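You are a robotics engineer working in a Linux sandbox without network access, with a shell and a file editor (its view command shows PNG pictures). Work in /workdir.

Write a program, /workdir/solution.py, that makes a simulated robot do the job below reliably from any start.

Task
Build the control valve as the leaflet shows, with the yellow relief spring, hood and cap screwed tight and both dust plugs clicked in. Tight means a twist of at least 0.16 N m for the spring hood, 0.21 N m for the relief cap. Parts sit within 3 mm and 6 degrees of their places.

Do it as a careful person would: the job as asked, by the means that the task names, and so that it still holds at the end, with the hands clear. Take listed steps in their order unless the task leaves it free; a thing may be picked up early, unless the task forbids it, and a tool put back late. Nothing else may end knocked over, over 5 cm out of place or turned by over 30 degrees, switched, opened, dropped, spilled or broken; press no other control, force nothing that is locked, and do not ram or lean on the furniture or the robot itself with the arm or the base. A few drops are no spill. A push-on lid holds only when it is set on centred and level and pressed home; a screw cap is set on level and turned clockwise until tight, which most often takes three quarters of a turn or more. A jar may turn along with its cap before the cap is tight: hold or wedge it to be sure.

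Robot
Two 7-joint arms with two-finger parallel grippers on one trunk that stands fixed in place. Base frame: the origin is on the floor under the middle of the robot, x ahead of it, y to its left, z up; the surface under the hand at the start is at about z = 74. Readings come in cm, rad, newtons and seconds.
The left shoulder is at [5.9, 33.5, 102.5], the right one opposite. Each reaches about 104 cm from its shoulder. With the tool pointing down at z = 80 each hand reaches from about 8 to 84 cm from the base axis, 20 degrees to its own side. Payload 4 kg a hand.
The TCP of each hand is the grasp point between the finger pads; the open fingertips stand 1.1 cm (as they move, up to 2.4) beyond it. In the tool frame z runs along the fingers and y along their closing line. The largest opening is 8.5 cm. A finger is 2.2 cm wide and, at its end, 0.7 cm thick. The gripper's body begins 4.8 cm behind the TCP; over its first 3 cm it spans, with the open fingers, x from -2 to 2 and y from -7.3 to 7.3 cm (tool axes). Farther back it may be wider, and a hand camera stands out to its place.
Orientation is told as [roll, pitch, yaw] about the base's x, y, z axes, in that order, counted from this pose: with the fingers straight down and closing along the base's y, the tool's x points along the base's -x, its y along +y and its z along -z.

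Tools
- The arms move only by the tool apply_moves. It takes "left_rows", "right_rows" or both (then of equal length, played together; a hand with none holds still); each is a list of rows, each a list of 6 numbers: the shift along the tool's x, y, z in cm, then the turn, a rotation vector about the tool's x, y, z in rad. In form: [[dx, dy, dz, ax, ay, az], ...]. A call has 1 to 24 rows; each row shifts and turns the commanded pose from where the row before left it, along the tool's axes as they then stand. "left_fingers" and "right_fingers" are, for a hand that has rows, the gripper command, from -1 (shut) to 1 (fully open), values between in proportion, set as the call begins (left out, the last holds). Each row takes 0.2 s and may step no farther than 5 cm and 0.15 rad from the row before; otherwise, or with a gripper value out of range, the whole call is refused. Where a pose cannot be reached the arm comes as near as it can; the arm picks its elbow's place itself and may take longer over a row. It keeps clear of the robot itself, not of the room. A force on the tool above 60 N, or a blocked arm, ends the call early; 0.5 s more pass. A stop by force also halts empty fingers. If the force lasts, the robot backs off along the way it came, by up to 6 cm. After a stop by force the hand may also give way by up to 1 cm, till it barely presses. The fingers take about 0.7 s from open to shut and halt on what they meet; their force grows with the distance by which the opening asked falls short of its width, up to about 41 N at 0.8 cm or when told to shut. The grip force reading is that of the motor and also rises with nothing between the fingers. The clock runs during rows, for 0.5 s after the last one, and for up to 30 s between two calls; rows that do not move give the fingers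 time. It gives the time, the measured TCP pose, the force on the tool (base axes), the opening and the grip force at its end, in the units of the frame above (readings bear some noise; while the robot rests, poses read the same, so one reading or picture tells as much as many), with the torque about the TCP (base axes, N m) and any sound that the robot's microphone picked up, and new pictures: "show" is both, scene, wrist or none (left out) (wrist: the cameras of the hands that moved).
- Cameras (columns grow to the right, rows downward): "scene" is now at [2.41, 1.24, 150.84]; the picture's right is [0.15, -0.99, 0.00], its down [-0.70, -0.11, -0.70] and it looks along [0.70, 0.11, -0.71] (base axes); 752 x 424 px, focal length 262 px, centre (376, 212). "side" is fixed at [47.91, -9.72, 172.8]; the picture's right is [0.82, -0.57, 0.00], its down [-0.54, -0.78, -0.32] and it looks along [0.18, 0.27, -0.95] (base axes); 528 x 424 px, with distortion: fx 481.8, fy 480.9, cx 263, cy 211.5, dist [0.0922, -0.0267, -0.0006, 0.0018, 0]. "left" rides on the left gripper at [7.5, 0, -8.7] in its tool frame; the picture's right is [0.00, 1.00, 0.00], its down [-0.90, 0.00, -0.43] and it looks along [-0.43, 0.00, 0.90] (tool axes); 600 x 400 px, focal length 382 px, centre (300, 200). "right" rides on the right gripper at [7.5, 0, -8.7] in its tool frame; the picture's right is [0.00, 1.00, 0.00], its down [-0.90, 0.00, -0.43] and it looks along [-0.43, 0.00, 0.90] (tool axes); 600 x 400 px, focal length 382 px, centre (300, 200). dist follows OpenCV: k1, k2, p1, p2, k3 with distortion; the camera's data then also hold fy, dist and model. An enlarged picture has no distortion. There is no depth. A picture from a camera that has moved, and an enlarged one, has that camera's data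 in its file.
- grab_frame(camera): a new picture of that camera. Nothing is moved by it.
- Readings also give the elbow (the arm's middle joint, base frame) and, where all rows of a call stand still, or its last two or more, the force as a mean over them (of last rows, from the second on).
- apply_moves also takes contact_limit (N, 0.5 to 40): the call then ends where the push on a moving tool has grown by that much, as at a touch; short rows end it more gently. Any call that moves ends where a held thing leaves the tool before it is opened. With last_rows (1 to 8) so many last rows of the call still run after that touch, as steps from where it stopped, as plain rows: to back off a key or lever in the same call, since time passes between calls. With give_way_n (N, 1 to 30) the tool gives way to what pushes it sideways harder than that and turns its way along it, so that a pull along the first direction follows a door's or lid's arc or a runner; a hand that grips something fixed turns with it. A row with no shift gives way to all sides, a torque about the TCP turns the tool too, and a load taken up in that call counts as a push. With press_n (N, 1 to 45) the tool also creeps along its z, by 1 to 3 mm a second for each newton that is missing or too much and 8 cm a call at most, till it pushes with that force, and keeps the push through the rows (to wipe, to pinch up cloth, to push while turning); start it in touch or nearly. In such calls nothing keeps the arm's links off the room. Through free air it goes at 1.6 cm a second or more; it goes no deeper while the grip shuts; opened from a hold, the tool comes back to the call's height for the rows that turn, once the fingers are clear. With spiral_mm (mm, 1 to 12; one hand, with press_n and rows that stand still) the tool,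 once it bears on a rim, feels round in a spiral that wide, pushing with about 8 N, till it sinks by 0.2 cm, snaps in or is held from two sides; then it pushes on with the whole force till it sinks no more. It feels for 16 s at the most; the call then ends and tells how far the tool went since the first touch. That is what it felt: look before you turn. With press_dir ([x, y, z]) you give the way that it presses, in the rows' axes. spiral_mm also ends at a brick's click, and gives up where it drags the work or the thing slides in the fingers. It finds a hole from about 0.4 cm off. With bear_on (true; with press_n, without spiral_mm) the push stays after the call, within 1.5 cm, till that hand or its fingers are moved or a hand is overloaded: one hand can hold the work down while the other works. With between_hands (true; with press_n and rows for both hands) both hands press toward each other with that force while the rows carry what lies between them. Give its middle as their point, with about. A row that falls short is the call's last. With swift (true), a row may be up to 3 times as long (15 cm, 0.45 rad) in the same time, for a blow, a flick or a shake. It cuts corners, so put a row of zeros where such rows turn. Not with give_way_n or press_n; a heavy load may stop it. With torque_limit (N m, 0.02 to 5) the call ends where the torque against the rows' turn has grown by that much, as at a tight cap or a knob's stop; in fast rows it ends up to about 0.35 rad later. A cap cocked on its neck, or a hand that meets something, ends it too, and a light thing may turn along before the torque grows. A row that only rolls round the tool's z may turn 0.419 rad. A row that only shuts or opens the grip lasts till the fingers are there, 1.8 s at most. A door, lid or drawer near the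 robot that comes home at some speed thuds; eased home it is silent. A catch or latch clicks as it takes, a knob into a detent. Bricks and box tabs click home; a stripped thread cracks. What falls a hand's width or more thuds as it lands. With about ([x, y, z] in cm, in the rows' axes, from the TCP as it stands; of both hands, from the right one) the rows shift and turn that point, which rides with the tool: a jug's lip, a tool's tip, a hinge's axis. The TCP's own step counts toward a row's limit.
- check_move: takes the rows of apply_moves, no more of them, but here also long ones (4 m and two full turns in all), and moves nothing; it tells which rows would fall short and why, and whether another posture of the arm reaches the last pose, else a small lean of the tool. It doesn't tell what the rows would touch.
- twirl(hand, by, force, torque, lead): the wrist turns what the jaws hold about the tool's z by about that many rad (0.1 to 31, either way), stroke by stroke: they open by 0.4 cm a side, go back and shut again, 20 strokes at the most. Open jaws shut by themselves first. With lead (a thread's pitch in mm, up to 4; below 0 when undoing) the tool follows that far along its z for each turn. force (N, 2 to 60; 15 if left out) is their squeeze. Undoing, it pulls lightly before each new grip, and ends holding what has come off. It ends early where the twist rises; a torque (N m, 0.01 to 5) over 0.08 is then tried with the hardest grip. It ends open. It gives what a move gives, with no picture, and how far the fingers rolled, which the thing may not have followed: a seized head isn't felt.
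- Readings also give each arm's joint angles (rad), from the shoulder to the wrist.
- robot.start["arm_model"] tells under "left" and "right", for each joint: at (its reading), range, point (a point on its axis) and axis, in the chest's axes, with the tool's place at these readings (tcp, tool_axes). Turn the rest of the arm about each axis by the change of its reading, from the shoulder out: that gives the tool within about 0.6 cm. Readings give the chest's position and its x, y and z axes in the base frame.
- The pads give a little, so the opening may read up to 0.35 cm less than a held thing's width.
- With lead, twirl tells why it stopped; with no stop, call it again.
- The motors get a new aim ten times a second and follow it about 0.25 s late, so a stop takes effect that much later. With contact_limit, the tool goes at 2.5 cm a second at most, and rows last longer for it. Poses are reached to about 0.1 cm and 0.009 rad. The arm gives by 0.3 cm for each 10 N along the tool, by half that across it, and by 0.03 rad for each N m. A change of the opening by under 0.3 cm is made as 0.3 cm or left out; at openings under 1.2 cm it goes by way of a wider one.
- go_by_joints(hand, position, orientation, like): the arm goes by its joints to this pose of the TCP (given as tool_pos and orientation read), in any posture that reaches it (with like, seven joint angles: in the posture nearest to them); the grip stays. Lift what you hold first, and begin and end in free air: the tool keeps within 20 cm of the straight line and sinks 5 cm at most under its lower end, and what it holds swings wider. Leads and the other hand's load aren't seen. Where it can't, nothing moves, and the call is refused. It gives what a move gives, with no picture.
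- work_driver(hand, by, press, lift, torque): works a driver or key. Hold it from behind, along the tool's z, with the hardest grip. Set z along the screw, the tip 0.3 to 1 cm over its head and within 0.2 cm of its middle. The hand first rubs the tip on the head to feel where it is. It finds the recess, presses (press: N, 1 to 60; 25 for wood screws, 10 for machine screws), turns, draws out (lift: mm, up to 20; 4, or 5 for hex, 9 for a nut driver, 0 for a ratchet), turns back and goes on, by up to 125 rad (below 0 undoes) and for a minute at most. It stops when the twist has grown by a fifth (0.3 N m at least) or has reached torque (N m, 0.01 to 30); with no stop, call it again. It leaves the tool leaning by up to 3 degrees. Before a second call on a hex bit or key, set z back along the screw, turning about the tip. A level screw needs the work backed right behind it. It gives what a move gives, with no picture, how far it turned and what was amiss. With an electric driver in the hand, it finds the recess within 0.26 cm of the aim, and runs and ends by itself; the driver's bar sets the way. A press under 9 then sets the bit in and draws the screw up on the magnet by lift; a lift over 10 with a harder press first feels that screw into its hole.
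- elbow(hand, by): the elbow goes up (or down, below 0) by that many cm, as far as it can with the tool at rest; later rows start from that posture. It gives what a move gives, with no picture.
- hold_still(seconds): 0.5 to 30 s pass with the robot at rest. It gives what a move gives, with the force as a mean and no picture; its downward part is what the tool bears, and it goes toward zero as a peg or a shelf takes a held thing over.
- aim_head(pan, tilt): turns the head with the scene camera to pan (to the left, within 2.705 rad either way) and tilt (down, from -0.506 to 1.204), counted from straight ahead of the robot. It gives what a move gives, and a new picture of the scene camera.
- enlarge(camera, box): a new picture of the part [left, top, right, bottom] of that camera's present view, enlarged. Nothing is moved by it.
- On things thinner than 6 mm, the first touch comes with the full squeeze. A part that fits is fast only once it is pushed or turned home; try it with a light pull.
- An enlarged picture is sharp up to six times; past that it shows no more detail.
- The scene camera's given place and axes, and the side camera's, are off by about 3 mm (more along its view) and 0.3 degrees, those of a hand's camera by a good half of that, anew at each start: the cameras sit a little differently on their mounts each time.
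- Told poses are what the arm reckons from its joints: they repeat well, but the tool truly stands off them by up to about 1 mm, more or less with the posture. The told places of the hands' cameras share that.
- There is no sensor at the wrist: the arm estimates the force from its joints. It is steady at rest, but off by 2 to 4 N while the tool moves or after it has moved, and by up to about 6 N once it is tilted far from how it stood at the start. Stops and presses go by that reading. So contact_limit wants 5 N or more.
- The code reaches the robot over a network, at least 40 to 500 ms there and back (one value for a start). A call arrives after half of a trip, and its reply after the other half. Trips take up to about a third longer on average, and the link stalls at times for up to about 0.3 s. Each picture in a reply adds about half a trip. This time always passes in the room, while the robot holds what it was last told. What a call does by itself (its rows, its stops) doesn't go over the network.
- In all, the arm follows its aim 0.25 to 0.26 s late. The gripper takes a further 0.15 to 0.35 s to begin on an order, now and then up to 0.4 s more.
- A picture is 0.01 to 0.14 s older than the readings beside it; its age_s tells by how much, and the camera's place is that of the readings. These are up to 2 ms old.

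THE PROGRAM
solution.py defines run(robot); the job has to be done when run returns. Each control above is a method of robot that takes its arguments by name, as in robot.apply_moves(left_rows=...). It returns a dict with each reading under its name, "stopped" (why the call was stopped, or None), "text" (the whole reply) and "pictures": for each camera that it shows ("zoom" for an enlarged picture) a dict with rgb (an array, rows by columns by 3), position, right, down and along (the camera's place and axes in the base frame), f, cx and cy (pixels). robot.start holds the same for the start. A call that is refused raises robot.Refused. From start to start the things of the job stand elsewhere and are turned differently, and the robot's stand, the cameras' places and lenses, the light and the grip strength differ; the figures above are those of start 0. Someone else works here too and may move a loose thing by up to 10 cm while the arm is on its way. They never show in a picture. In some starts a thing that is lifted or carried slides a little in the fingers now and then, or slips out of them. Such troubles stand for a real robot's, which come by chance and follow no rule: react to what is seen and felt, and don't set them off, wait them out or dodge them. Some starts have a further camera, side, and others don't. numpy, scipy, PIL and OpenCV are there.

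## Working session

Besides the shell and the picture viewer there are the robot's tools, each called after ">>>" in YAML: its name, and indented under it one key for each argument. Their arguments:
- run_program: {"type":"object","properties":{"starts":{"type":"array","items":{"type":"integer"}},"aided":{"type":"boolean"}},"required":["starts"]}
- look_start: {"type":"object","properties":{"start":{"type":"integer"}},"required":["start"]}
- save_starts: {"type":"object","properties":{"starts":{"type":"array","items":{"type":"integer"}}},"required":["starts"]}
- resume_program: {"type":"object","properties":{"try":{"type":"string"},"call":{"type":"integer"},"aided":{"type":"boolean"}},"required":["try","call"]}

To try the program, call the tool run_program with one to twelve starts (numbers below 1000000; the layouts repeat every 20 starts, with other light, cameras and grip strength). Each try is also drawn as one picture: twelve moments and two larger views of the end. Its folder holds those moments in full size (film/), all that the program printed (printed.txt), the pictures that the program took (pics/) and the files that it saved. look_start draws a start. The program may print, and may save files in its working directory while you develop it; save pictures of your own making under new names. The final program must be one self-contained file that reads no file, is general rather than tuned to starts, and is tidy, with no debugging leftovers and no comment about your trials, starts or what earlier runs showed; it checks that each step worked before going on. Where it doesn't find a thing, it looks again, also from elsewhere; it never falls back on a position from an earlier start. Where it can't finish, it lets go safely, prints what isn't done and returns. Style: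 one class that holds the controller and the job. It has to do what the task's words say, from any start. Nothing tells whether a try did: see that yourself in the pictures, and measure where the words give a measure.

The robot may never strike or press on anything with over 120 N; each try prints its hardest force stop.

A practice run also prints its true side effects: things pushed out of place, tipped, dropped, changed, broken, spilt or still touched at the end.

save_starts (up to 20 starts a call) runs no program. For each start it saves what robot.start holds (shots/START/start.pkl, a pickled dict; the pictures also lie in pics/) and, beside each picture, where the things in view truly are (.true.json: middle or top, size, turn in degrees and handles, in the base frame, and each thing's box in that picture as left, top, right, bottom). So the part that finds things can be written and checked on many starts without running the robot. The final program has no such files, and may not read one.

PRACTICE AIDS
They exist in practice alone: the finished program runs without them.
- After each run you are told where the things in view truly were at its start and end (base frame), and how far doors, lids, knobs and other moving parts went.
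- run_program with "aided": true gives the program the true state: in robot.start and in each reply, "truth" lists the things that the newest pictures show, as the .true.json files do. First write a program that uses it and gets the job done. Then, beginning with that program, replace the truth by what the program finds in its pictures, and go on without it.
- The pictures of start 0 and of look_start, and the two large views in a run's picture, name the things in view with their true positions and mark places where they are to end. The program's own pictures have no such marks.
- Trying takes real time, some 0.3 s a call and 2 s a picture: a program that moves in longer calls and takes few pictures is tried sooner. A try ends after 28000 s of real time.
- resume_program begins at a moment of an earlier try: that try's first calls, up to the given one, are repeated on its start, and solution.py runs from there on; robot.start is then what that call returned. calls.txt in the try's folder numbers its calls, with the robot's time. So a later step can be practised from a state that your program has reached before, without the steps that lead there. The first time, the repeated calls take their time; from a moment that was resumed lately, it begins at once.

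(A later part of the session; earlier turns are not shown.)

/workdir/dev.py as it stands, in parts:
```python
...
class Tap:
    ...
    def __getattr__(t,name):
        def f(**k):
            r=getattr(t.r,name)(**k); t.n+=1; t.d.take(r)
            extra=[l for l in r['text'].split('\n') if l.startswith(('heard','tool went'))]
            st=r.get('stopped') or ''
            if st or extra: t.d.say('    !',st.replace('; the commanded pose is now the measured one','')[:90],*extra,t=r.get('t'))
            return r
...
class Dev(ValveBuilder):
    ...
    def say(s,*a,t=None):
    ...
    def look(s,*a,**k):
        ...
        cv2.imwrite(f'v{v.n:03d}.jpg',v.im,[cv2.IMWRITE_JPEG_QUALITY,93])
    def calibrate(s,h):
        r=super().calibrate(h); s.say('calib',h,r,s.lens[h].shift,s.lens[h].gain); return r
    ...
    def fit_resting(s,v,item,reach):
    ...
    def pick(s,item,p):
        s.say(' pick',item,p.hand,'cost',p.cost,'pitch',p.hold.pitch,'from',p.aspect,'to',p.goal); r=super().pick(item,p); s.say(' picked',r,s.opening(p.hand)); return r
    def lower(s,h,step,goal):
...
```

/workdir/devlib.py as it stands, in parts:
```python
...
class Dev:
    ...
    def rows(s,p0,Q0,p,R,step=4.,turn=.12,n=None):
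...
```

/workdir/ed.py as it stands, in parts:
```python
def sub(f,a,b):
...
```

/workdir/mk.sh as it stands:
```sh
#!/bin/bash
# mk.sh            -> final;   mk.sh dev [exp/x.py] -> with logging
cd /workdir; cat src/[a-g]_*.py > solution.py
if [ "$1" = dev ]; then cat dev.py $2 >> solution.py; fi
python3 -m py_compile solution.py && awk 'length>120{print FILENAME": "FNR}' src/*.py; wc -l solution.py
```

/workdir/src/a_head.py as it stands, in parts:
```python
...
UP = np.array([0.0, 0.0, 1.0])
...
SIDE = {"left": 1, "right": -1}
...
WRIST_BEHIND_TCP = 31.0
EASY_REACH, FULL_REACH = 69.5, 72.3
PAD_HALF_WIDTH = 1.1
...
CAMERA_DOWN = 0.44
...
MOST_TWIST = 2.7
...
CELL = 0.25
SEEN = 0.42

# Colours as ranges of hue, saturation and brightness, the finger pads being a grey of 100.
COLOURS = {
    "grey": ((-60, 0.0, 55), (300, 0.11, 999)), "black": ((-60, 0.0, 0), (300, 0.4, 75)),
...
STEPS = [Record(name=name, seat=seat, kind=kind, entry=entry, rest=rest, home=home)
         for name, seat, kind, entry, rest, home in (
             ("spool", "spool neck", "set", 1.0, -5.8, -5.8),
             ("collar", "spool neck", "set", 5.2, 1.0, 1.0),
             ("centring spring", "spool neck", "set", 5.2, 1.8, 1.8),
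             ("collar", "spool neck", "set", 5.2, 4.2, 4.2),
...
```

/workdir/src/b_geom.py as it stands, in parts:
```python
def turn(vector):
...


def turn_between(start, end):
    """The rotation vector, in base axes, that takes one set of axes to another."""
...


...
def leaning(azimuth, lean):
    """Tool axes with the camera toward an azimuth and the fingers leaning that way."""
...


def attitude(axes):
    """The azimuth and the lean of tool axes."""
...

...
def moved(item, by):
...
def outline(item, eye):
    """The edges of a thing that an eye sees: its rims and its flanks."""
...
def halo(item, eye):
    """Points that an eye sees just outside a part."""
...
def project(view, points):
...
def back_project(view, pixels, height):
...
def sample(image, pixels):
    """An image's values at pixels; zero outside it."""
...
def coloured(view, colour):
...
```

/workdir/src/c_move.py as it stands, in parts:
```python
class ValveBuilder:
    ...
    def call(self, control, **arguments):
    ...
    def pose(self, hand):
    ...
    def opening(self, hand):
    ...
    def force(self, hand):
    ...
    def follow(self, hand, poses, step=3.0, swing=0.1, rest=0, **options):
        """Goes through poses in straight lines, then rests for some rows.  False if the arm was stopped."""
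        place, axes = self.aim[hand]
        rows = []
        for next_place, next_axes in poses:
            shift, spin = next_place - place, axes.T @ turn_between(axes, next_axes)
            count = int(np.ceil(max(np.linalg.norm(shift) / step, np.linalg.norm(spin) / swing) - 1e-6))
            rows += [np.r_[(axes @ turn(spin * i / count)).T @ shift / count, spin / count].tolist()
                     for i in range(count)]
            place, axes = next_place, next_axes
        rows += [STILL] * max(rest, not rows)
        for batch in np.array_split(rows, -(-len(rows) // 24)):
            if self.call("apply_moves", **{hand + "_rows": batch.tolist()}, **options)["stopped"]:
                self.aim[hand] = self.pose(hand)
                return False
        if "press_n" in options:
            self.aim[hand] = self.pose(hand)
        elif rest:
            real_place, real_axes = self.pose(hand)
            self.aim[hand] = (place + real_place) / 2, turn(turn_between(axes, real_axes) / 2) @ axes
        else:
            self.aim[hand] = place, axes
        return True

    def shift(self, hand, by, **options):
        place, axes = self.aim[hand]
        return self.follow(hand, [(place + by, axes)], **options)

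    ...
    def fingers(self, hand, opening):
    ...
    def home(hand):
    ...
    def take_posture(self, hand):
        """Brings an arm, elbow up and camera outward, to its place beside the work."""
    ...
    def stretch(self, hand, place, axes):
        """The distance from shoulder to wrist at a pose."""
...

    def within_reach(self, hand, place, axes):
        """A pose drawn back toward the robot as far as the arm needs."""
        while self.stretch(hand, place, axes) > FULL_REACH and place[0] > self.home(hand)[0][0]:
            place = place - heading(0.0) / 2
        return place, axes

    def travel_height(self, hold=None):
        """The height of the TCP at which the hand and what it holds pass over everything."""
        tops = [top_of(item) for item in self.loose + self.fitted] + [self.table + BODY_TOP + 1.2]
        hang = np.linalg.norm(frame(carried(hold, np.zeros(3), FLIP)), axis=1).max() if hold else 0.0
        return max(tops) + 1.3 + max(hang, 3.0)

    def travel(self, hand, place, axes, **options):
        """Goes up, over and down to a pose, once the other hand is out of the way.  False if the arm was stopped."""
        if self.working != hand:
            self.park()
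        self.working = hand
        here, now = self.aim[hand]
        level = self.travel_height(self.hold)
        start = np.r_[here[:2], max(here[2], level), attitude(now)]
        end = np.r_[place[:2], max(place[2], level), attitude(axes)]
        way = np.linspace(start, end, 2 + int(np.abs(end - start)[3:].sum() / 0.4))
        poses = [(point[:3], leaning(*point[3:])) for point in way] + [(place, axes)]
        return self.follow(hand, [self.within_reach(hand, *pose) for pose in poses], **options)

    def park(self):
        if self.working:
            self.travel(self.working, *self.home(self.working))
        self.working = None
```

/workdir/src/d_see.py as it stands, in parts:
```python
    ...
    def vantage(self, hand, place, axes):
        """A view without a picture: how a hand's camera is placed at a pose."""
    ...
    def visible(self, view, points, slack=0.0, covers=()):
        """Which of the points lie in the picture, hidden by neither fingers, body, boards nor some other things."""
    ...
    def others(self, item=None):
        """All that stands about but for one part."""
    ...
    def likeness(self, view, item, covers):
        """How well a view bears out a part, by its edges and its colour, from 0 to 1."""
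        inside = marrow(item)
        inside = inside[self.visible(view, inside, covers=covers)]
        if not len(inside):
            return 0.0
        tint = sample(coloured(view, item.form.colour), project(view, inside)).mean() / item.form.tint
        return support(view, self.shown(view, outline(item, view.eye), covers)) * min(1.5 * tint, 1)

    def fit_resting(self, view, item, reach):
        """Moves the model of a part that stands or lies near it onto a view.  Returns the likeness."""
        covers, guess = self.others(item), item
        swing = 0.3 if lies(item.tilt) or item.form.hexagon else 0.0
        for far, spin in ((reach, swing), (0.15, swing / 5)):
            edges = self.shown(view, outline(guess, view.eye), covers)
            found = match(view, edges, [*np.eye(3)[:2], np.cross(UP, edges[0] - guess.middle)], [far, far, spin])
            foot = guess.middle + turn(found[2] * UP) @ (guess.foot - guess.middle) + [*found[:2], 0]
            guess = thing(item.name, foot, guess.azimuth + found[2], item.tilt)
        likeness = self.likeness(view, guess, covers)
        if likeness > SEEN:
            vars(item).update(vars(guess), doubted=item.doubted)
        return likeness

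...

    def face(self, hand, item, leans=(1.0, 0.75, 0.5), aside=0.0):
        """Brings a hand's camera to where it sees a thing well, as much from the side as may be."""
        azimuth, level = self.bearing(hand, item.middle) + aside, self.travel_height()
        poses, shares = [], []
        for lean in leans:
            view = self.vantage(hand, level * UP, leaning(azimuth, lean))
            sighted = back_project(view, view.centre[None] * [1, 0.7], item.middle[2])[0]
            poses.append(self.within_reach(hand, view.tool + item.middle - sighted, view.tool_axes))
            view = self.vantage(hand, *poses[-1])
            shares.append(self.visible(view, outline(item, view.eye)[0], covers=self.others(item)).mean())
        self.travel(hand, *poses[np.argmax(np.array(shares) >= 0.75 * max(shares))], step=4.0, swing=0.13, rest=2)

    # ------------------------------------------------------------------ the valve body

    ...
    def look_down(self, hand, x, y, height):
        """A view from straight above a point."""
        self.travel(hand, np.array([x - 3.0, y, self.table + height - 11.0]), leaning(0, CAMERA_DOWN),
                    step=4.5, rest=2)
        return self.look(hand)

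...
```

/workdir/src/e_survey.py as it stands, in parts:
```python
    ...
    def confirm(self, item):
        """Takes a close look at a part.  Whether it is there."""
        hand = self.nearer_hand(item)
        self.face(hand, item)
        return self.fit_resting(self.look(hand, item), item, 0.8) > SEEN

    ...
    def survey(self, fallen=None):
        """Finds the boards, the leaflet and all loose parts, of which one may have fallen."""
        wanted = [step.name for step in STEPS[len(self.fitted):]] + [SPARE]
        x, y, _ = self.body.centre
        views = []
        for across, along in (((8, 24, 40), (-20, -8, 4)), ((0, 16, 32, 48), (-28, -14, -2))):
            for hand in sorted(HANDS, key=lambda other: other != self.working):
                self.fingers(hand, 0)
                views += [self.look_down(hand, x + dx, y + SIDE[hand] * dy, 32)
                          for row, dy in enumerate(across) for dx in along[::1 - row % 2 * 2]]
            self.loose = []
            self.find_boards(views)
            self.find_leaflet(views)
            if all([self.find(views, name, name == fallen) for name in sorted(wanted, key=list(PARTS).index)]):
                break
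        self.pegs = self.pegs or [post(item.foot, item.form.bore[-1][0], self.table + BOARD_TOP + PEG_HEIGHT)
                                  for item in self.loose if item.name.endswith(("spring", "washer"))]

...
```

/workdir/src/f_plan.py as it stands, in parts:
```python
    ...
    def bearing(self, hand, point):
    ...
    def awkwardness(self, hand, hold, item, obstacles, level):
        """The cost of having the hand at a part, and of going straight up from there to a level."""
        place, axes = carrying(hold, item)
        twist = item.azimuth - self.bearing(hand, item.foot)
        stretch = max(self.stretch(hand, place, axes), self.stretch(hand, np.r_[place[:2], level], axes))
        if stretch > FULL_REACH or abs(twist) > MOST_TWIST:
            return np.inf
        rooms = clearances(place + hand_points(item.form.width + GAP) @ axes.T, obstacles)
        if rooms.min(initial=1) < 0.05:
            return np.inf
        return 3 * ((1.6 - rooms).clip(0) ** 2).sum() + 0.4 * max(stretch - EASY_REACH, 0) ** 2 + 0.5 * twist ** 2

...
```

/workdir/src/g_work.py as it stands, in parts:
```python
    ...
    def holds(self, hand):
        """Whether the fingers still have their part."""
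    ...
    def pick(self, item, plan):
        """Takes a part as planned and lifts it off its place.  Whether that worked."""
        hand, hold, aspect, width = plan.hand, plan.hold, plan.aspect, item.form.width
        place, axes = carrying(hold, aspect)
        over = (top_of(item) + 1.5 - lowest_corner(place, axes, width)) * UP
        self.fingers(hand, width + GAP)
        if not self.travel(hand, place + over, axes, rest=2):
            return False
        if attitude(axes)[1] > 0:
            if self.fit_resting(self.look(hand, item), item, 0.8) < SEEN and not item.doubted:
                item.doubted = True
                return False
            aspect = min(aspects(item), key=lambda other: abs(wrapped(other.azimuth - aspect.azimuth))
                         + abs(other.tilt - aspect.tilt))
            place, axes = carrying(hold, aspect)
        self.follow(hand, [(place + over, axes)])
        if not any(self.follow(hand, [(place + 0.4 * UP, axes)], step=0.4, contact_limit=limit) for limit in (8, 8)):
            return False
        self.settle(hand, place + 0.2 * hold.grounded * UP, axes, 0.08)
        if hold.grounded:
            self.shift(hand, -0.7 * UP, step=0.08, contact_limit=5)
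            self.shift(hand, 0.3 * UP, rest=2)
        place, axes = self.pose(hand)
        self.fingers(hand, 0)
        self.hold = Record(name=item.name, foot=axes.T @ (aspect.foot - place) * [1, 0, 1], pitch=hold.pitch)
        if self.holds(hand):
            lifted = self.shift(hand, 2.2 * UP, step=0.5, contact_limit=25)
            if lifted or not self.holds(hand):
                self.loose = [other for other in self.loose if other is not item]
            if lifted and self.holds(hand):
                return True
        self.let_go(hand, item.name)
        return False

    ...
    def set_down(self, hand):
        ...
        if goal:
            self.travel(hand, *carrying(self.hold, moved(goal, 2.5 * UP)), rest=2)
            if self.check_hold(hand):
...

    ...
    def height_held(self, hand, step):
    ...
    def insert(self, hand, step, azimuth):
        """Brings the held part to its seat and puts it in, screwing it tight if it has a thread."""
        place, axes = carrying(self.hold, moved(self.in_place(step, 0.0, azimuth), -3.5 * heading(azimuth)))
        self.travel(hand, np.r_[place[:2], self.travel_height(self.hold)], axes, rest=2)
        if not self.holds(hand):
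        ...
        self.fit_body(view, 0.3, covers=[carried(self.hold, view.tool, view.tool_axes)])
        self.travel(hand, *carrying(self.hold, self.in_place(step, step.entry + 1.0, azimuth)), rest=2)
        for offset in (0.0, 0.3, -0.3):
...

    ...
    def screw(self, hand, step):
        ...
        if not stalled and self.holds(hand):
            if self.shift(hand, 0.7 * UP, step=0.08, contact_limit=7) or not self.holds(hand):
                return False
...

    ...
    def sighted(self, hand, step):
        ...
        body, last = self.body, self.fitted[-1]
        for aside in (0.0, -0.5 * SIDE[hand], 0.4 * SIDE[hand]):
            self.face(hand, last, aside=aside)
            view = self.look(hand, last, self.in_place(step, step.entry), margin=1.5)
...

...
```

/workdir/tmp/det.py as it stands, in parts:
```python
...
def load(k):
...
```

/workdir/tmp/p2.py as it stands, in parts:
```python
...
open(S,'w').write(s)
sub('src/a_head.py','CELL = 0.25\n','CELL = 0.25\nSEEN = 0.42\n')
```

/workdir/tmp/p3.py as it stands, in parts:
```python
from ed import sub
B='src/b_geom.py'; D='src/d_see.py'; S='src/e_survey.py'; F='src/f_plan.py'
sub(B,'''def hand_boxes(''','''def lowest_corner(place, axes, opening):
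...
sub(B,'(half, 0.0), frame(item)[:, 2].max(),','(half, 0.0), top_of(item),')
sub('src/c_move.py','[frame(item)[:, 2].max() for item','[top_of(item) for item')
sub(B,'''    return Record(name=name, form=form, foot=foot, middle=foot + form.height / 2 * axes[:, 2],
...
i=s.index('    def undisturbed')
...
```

```bash
cd /workdir && cat > exp/f1.py <<'E'
def run(robot):
    s=Dev(robot,'/workdir/runs/016_start2/cp_2.pkl')
    s.call("hold_still",seconds=.5); of=s.follow
    def follow(h,poses,**k):
        r=of(h,poses,**k); p,R=s.pose(h)
        if poses: s.say('  f',h,poses[-1][0],np.degrees(attitude(poses[-1][1])).round(),'off',p-poses[-1][0],np.degrees(turn_between(poses[-1][1],R)),'str',s.stretch(h,*poses[-1]),np.array(s.readings[h+'_joint angles']),[l[:200] for l in s.readings['text'].split('\n') if 'reach' in l])
        return r
    s.follow=follow; s.step=STEPS[2]; s.say(np.array(s.readings['left_joint angles']))
    it=[i for i in s.loose if i.name=='centring spring'][0]
    for k in range(2):
        for lean in (.45,.6,.75): s.face('left',it,leans=(lean,)); s.fit_resting(s.look('left',it),it,.8)
        s.park(); s.take_posture('left')
E
./mk.sh dev exp/f1.py
```

```text
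1391 solution.py
```

>>> resume_program:
  try: "016_start2"
  call: 200
  aided: true

```text
start 2: the program ran to its end; ended at 369 s after 17 calls; force stops 0; side effects: none; picture: runs/019_start2/film.png
truly, at the start (base frame, cm): valve spool middle [70.7, 25.1, 80.0], turned -55.0 degrees; spring collar middle [65.0, 21.1, 76.8], turned -55.0 degrees; centring spring middle [67.5, 29.6, 77.6], turned -55.0 degrees; spring collar middle [61.8, 25.6, 76.8], turned -55.0 degrees; relief poppet middle [77.8, 5.7, 76.1], turned 153.0 degrees; yellow relief spring middle [74.2, -32.4, 77.9], turned -77.0 degrees; copper washer middle [64.9, -23.2, 77.3], turned -77.0 degrees; spring hood middle [63.6, 33.7, 79.3], turned -55.0 degrees; relief cap middle [66.1, -28.6, 78.2], turned -77.0 degrees; red dust plug middle [58.5, 30.2, 77.3], turned -55.0 degrees; blue dust plug middle [67.4, -33.9, 77.3], turned -77.0 degrees; spool parts board middle [64.4, 27.4, 75.8], turned -55.0 degrees; relief parts board middle [69.3, -27.9, 75.9], turned -77.0 degrees; green relief spring middle [73.0, -27.0, 77.9], turned -77.0 degrees
truly, at the end (base frame, cm): valve spool middle [71.0, 3.2, 81.1], turned -71.0 degrees; spring collar middle [71.0, 3.2, 82.8], turned -56.0 degrees; centring spring middle [67.5, 29.6, 77.6], turned -55.0 degrees; spring collar middle [61.9, 25.5, 77.6], turned 8.0 degrees; relief poppet middle [56.0, 0.1, 76.1], turned 116.0 degrees; yellow relief spring middle [74.2, -32.4, 77.9], turned -77.0 degrees; copper washer middle [64.9, -23.2, 77.3], turned -77.0 degrees; spring hood middle [63.6, 33.7, 79.3], turned -55.0 degrees; relief cap middle [66.1, -28.6, 78.2], turned -77.0 degrees; red dust plug middle [58.5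, 30.2, 77.3], turned -55.0 degrees; blue dust plug middle [67.4, -33.9, 77.3], turned -77.0 degrees; spool parts board middle [64.4, 27.4, 75.8], turned -55.0 degrees; relief parts board middle [69.3, -27.9, 75.9], turned -77.0 degrees; green relief spring middle [73.0, -27.0, 77.9], turned -77.0 degrees
```

```bash
cd /workdir && cut -c1-300 runs/019_start2/log.txt; python3 -c "
import pickle;print(pickle.load(open('shots/2/start.pkl','rb'))['arm_model']['left']['range'])"
```

```text
[344] [-1.9,-1.23,-1.63,2.22,-2.37,1.28,1.69]
[346]   f left [61.22,30.01,90.81] [-4.0,26.0] off [0.02,0.04,0.02] [0.11,0.05,-0.11] str 44.92 [-2.32,-1.06,-1.55,1.83,-1.47,1.25,1.13] ()
[346]    rest v1 <centring spring [67.62,29.5,76.31] a0 t0> 0.95 [-0.32,-0.08,0.0] E[-0.13,0.1,0.14] t0
[348]   f left [58.62,30.08,90.81] [-4.0,34.0] off [-0.01,-0.03,-0.02] [0.1,0.05,-0.11] str 37.91 [-2.24,-1.03,-1.53,2.07,-1.67,1.18,1.38] ()
[348]    rest v2 <centring spring [67.71,29.51,76.31] a0 t0> 0.90 [0.09,0.02,0.0] E[-0.22,0.07,0.14] t0
[350]   f left [56.08,30.27,90.81] [-4.0,43.0] off [0.06,0.0,0.02] [0.12,-0.12,-0.14] str 31.10 [-2.21,-1.03,-1.52,2.29,-1.92,1.21,1.65] ()
[350]    rest v3 <centring spring [67.8,29.51,76.31] a0 t0> 0.95 [0.09,-0.0,0.0] E[-0.31,0.07,0.14] t0
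[353]   f left [46.0,34.0,102.0] [-0.0,25.0] off [0.0,0.04,0.06] [-0.21,0.11,0.22] str 38.47 [-2.05,-0.78,-1.1,2.05,-1.09,1.35,1.18] ()
[361]   f left [61.08,29.95,90.81] [-4.0,26.0] off [-0.03,0.07,-0.02] [0.32,0.15,0.18] str 44.79 [0.01,0.46,-0.06,1.86,0.08,0.37,-0.06] ()
[361]    rest v4 <centring spring [67.44,29.68,76.31] a0 t0> 0.96 [-0.36,0.18,0.0] E[0.06,-0.08,0.14] t0
[363]   f left [58.44,30.25,90.81] [-4.0,34.0] off [-0.01,0.08,0.04] [0.06,0.17,-0.37] str 37.73 [0.0,0.39,-0.05,2.1,0.09,0.06,-0.06] ()
[363]    rest v5 <centring spring [67.46,29.72,76.31] a0 t0> 0.87 [0.01,0.03,0.0] E[0.05,-0.11,0.14] t0
[365]   f left [55.82,30.43,90.81] [-4.0,43.0] off [-0.02,0.03,-0.04] [0.09,0.17,0.05] str 30.85 [0.05,0.37,0.02,2.32,0.08,-0.3,-0.06] ()
[365]    rest v6 <centring spring [67.46,29.74,76.31] a0 t0> 1.00 [0.01,0.02,0.0] E[0.04,-0.13,0.14] t0
[368]   f left [46.0,34.0,102.0] [-0.0,25.0] off [-0.06,0.0,0.04] [-0.16,-0.23,-0.28] str 38.47 [-0.27,-0.02,-0.21,2.07,-0.05,0.65,0.09] ()
[[-3.05433, 3.05433], [-2.19911, 2.19911], [-3.05433, 3.05433], [0.03491, 2.53073], [-3.05433, 3.05433], [-2.04204, 2.04204], [-3.05433, 3.05433]]
```

```bash
cd /workdir
awk '$2>955 && $2<966' runs/016_start0/calls.txt
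cat > exp/f1.py <<'E'
def run(robot):
    s=Dev(robot,'/workdir/runs/016_start0/cp_8.pkl'); h='right'
    s.call("hold_still",seconds=.5); s.aim[h]=s.pose(h); p0=s.pose(h)[0]; s.say(p0,s.force(h))
    for k in range(8):
        r=s.shift(h,.2*UP,step=.1,rest=2); s.say(k,r,s.pose(h)[0]-p0,s.force(h),s.opening(h))
        if s.force(h)[2]<-20: break
    for k in range(3):
        s.fingers(h,4.1); s.aim[h]=s.pose(h); s.follow(h,[(p0,s.aim[h][1])],rest=2); s.fingers(h,0); s.say('regrip',s.pose(h)[0]-p0,s.force(h))
        r=s.shift(h,1.5*UP,step=(.08,.15,.3)[k],contact_limit=7); s.say(k,r,s.pose(h)[0]-p0,s.force(h),s.opening(h))
    s.fingers(h,4.1)
E
./mk.sh dev exp/f1.py
```

```text
472 959.0 s apply_moves
473 961.5 s apply_moves
474 964.6 s apply_moves
475 964.8 s enlarge
1389 solution.py
```

>>> resume_program:
  try: "016_start0"
  call: 472
  aided: true

```text
start 0: the program ran to its end; ended at 991 s after 22 calls; force stops 0; side effects: none; picture: runs/020_start0/film.png
truly, at the start (base frame, cm): valve spool middle [74.4, 31.1, 80.0], turned -66.0 degrees; spring collar middle [68.0, 28.3, 76.8], turned -66.0 degrees; centring spring middle [72.2, 36.2, 77.6], turned -66.0 degrees; spring collar middle [65.8, 33.4, 76.8], turned -66.0 degrees; relief poppet middle [84.9, 16.8, 76.1], turned -176.0 degrees; yellow relief spring middle [73.6, -23.6, 77.9], turned -112.0 degrees; copper washer middle [71.1, -10.8, 77.3], turned -112.0 degrees; spring hood middle [69.2, 41.0, 79.3], turned -66.0 degrees; relief cap middle [69.1, -15.9, 78.2], turned -112.0 degrees; red dust plug middle [63.6, 38.5, 77.3], turned -66.0 degrees; blue dust plug middle [67.1, -21.0, 77.3], turned -112.0 degrees; relief parts board middle [72.1, -17.1,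 75.9], turned -112.0 degrees; green relief spring middle [75.6, -18.5, 77.9], turned -112.0 degrees
truly, at the end (base frame, cm): valve spool middle [71.0, 13.2, 81.1], turned -82.0 degrees; spring collar middle [71.0, 13.2, 82.8], turned -74.0 degrees; centring spring middle [71.0, 13.1, 84.4], turned -135.0 degrees; spring collar middle [71.0, 13.2, 86.0], turned 160.0 degrees; relief poppet middle [71.0, 6.8, 82.3], turned -141.0 degrees; yellow relief spring middle [71.0, 6.8, 83.1], turned -72.0 degrees; copper washer middle [71.0, 6.8, 81.5], turned -132.0 degrees; spring hood middle [71.0, 13.2, 84.3], turned -88.0 degrees; relief cap middle [71.0, 6.8, 84.1], turned 112.0 degrees; red dust plug middle [63.7, 38.8, 77.3], turned -70.0 degrees; blue dust plug middle [67.1, -21.0, 77.3], turned -112.0 degrees; relief parts board middle [72.1, -17.1, 75.9], turned -112.0 degrees; green relief spring middle [75.6, -18.5, 77.9], turned -112.0 degrees; spool parts board middle [68.7, 34.7, 75.8], turned -67.0 degrees; leaflet middle [101.1, 13.1, 87.3], turned -98.0 degrees
```

```bash
cd /workdir && cut -c1-200 runs/020_start0/log.txt
```

```text
[959]   TRUTH MOVED relief cap [69.1,-15.9,78.2] -> [71.0,6.8,84.1] tilt 0
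[960] [70.39,6.54,85.73] [-2.5,-1.8,6.1]
[962] 0 True [0.0,0.0,0.0] [-2.4,-2.4,5.6] 2.87
[963] 1 True [0.01,0.0,0.0] [-0.9,-1.6,2.1] 2.87
[965] 2 True [0.01,0.0,0.0] [-0.7,-1.3,-1.6] 2.87
[966] 3 True [0.01,0.0,0.0] [-0.6,-1.0,-5.7] 2.87
[968] 4 True [0.01,0.0,0.01] [-0.9,-0.9,-9.9] 2.87
[969] 5 True [0.01,0.0,0.01] [-0.6,-0.4,-11.6] 2.87
[971] 6 True [0.02,0.0,0.01] [-0.4,0.2,-11.8] 2.87
[972] 7 True [0.02,0.0,0.01] [0.3,1.0,-12.3] 2.87
[977] regrip [0.05,0.01,1.15] [0.3,-0.1,0.5]
[979]     ! stopped in row 7 (right hand): the force on the tool changed by as much as was asked; the 
[979] 0 False [0.05,0.01,1.15] [-0.3,-0.6,0.3] 2.87
[983] regrip [-0.06,-0.04,-0.03] [0.6,0.8,-0.1]
[985]     ! stopped in row 5 (right hand): the force on the tool changed by as much as was asked; the 
[985] 1 False [-0.06,-0.04,-0.03] [-0.1,-0.4,-0.3] 2.87
[988] regrip [0.0,-0.02,-0.02] [1.1,0.1,-0.2]
[990]     ! stopped in row 3 (right hand): the force on the tool changed by as much as was asked; the 
[990] 2 False [0.0,-0.02,-0.02] [0.6,-0.3,-0.1] 2.87
```

```bash
cd /workdir
cat > tmp/p4.py <<'E'
from ed import sub
A='src/a_head.py'; B='src/b_geom.py'; C='src/c_move.py'; D='src/d_see.py'; S='src/e_survey.py'; F='src/f_plan.py'; G='src/g_work.py'
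sub(A,'EASY_REACH, FULL_REACH = 69.5, 72.3','LEAST_REACH, EASY_REACH, FULL_REACH = 29.0, 69.5, 72.3')
sub(A,'SEEN = 0.42','SEEN = 0.5')
s=open(C).read()
i=s.index('        for batch in np.array_split'); j=s.index('    def shift(')
s=s[:i]+'''        for batch in np.array_split(rows, -(-len(rows) // 24)):
            reply = self.call("apply_moves", **{hand + "_rows": batch.tolist()}, **options)
            if reply["stopped"] or "out of reach" in reply["text"]:
                self.aim[hand] = self.pose(hand)
                return False
        real_place, real_axes = self.pose(hand)
        if "press_n" in options or np.linalg.norm(real_place - place) > 0.6:
            self.aim[hand] = real_place, real_axes
        elif rest:
            self.aim[hand] = (place + real_place) / 2, turn(turn_between(axes, real_axes) / 2) @ axes
        else:
            self.aim[hand] = place, axes
        return True

'''+s[j:]
s=s.replace("then rests for some rows.  False if the arm was stopped.","then rests for some rows.  False if it was stopped or fell short.")
i=s.index('    def within_reach'); j=s.index('    def travel_height')
s=s[:i]+'''    def within_reach(self, hand, place, axes):
        """A pose shifted toward the robot or away from it as far as the arm needs."""
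        for shift in sorted(np.arange(-20, 20, 0.5), key=abs):
            if LEAST_REACH < self.stretch(hand, place + [shift, 0, 0], axes) < FULL_REACH:
                return place + [shift, 0, 0], axes
        return place, axes

'''+s[j:]
i=s.index('        here, now = self.aim[hand]\n        level'); j=s.index('    def park')
s=s[:i]+'''        level = self.travel_height(self.hold)
        place, axes = self.within_reach(hand, place, axes)
        for _ in range(3):
            here, now = self.aim[hand]
            start = np.r_[here[:2], max(here[2], level), attitude(now)]
            end = np.r_[place[:2], max(place[2], level), attitude(axes)]
            way = np.linspace(start, end, 2 + int(np.abs(end - start)[3:].sum() / 0.4))
            poses = [self.within_reach(hand, point[:3], leaning(*point[3:])) for point in way]
            if self.follow(hand, poses, step=3.0 if self.hold else 4.5, rest=2 * (place[2] >= level)):
                return place[2] >= level or self.follow(hand, [(place, axes)], rest=2)
            if self.readings["stopped"]:
                break
        return False

'''+s[j:]
s=s.replace('def travel(self, hand, place, axes, **options):','def travel(self, hand, place, axes):').replace("once the other hand is out of the way.  False if the arm was stopped.","once the other hand is out of the way.  Whether it got there.")
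s+='''
    def straighten(self, hand):
        """Takes the posture anew if the elbow has wandered off or the wrist has flipped, as that spoils the aim."""
        angles = np.abs(self.readings[hand + "_joint angles"])
        if angles[2] > 1.0 or angles[4] > 1.7:
            self.travel(hand, *self.home(hand))
            self.take_posture(hand)
'''
open(C,'w').write(s)

s=open(D).read()
i=s.index('    def face('); j=s.index('    # ------------------------------------------------------------------ the valve body')
s=s[:i]+'''    def face(self, hand, item, choice=0):
        """Brings a hand's camera to where it sees much of a thing from the side: the best place, or a later choice."""
        self.straighten(hand)
        azimuth, level = self.bearing(hand, item.middle), self.travel_height()
        options = []
        for share, spot in ((1.0, (1, 0.45)), (1.0, (1 + 0.55 * SIDE[hand], 0.55)), (0.9, (1 - 0.55 * SIDE[hand], 0.55)),
                            (0.6, (1, 0.95))):
            for lean in np.arange(0.7, 0.2, -0.08):
                view = self.vantage(hand, level * UP, leaning(azimuth, lean))
                sighted = back_project(view, view.centre[None] * spot, item.middle[2])[0]
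                pose = self.within_reach(hand, view.tool + item.middle - sighted, view.tool_axes)
                if self.stretch(hand, *pose) > 22 + 40 * lean:
                    break
            view = self.vantage(hand, *pose)
            edges = outline(item, view.eye)[0]
            options.append((share * self.visible(view, edges, covers=self.others(item)).mean(), pose))
        self.travel(hand, *sorted(options, key=lambda option: -option[0])[choice][1])

'''+s[j:]
s=s.replace('''        tint = sample(coloured(view, item.form.colour), project(view, inside)).mean() / item.form.tint
''','''        mask = np.maximum(coloured(view, item.form.colour), view.colours[..., 2] > GLARE)
        tint = sample(mask, project(view, inside)).mean() / item.form.tint
''')
s=s.replace('''        likeness = self.likeness(view, guess, covers)
''','''        around = sample(coloured(view, item.form.colour), project(view, halo(guess, view.eye))).mean()
        likeness = self.likeness(view, guess, covers) * min(1.7 * (1 - around), 1)
''')
s=s.replace('''        self.travel(hand, np.array([x - 3.0, y, self.table + height - 11.0]), leaning(0, CAMERA_DOWN),
                    step=4.5, rest=2)
''','''        self.straighten(hand)
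        self.travel(hand, np.array([x - 3.0, y, self.table + height - 11.0]), leaning(0, CAMERA_DOWN))
''')
open(D,'w').write(s)
sub(A,'COLOURS = {','GLARE = 225\nCOLOURS = {')
sub(S,'''for across, along in (((8, 24, 40), (-20, -8, 4)), ((0, 16, 32, 48), (-28, -14, -2))):''','''for across, along, height in (((8, 24, 40), (-20, -8, 4), 32), ((0, 16, 32, 48), (-24, -13, -2), 36)):''')
sub(S,'* dy, 32)','* dy, height)')
sub(S,'''        self.face(hand, item)
        return self.fit_resting(self.look(hand, item), item, 0.8) > SEEN''','''        for choice in range(2):
            self.face(hand, item, choice)
            likeness = self.fit_resting(self.look(hand, item), item, 0.8)
            if not SEEN / 2 < likeness < SEEN + 0.15:
                break
        return likeness > SEEN''')
sub(F,'''        stretch = max(self.stretch(hand, place, axes), self.stretch(hand, np.r_[place[:2], level], axes))
        if stretch > FULL_REACH or abs(twist) > MOST_TWIST:''','''        least, stretch = sorted(self.stretch(hand, np.r_[place[:2], z], axes) for z in (place[2], level))
        if least < LEAST_REACH or stretch > FULL_REACH or abs(twist) > MOST_TWIST:''')
s=open(G).read()
s=s.replace('place + over, axes, rest=2)','place + over, axes)').replace('moved(goal, 2.5 * UP)), rest=2)','moved(goal, 2.5 * UP)))').replace('self.travel_height(self.hold)], axes, rest=2)','self.travel_height(self.hold)], axes)').replace('step.entry + 1.0, azimuth)), rest=2)','step.entry + 1.0, azimuth)))')
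s=s.replace('''            if self.holds(hand):
                self.shift(hand, (step.entry + 1.0 - self.height_held(hand, step)) * UP, step=0.5, rest=2,
                           contact_limit=25)
        return False
''','''            if self.holds(hand):
                self.shift(hand, (step.entry + 1.0 - self.height_held(hand, step)) * UP, step=0.5, rest=2)
            if self.holds(hand) and self.height_held(hand, step) < step.entry:
                return True
        return False
''')
s=s.replace('self.shift(hand, 0.7 * UP, step=0.08, contact_limit=7) or not self.holds(hand):','self.shift(hand, 1.8 * UP, step=0.15, contact_limit=7) or not self.holds(hand):')
s=s.replace('''            if self.shift(hand, 1.8 * UP, step=0.15, contact_limit=7) or not self.holds(hand):
''','''            self.shift(hand, 2.0 * UP, step=0.15, contact_limit=8)
            if not self.holds(hand) or self.height_held(hand, step) > step.rest + 0.8:
''')
s=s.replace('''        for aside in (0.0, -0.5 * SIDE[hand], 0.4 * SIDE[hand]):
            self.face(hand, last, aside=aside)''','''        for choice in range(3):
            self.face(hand, last, choice)''')
s=s.replace('"""Brings the held part to its seat and puts it in, screwing it tight if it has a thread."""','"""Brings the held part to its seat and puts it in, screwed tight if it has a thread.  Whether it stays."""')
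open(G,'w').write(s)
sub('dev.py',"s.say(' picked',r,s.opening(p.hand))","s.say(' picked',r,s.opening(p.hand),np.array(s.readings[p.hand+'_joint angles']))")
sub('dev.py',"    def calibrate(s,h):","    def take_posture(s,h):\n        s.say('POSTURE',h,np.array(s.readings[h+'_joint angles'])); super().take_posture(h)\n    def calibrate(s,h):")
sub('dev.py',"if l.startswith(('heard','tool went'))]","if l.startswith(('heard','tool went')) or 'out of reach' in l]")
E
PYTHONPATH=. python3 tmp/p4.py && ./mk.sh dev
```

```text
src/d_see.py: 124
1411 solution.py
```

```bash
cd /workdir && ls && wc -l src/*.py dev.py && cat mk.sh
```

```text
__pycache__
core.py
core_old.py
dev.py
dev_old.py
devlib.py
ed.py
exp
mk.sh
mk2.sh
mont.py
pics
runs
shots
solution.py
src
start0
tmp
truth.py
vis.py
  121 src/a_head.py
  361 src/b_geom.py
  140 src/c_move.py
  188 src/d_see.py
  156 src/e_survey.py
   80 src/f_plan.py
  265 src/g_work.py
  100 dev.py
 1411 total
#!/bin/bash
# mk.sh            -> final;   mk.sh dev [exp/x.py] -> with logging
cd /workdir; cat src/[a-g]_*.py > solution.py
if [ "$1" = dev ]; then cat dev.py $2 >> solution.py; fi
python3 -m py_compile solution.py && awk 'length>120{print FILENAME": "FNR}' src/*.py; wc -l solution.py
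```

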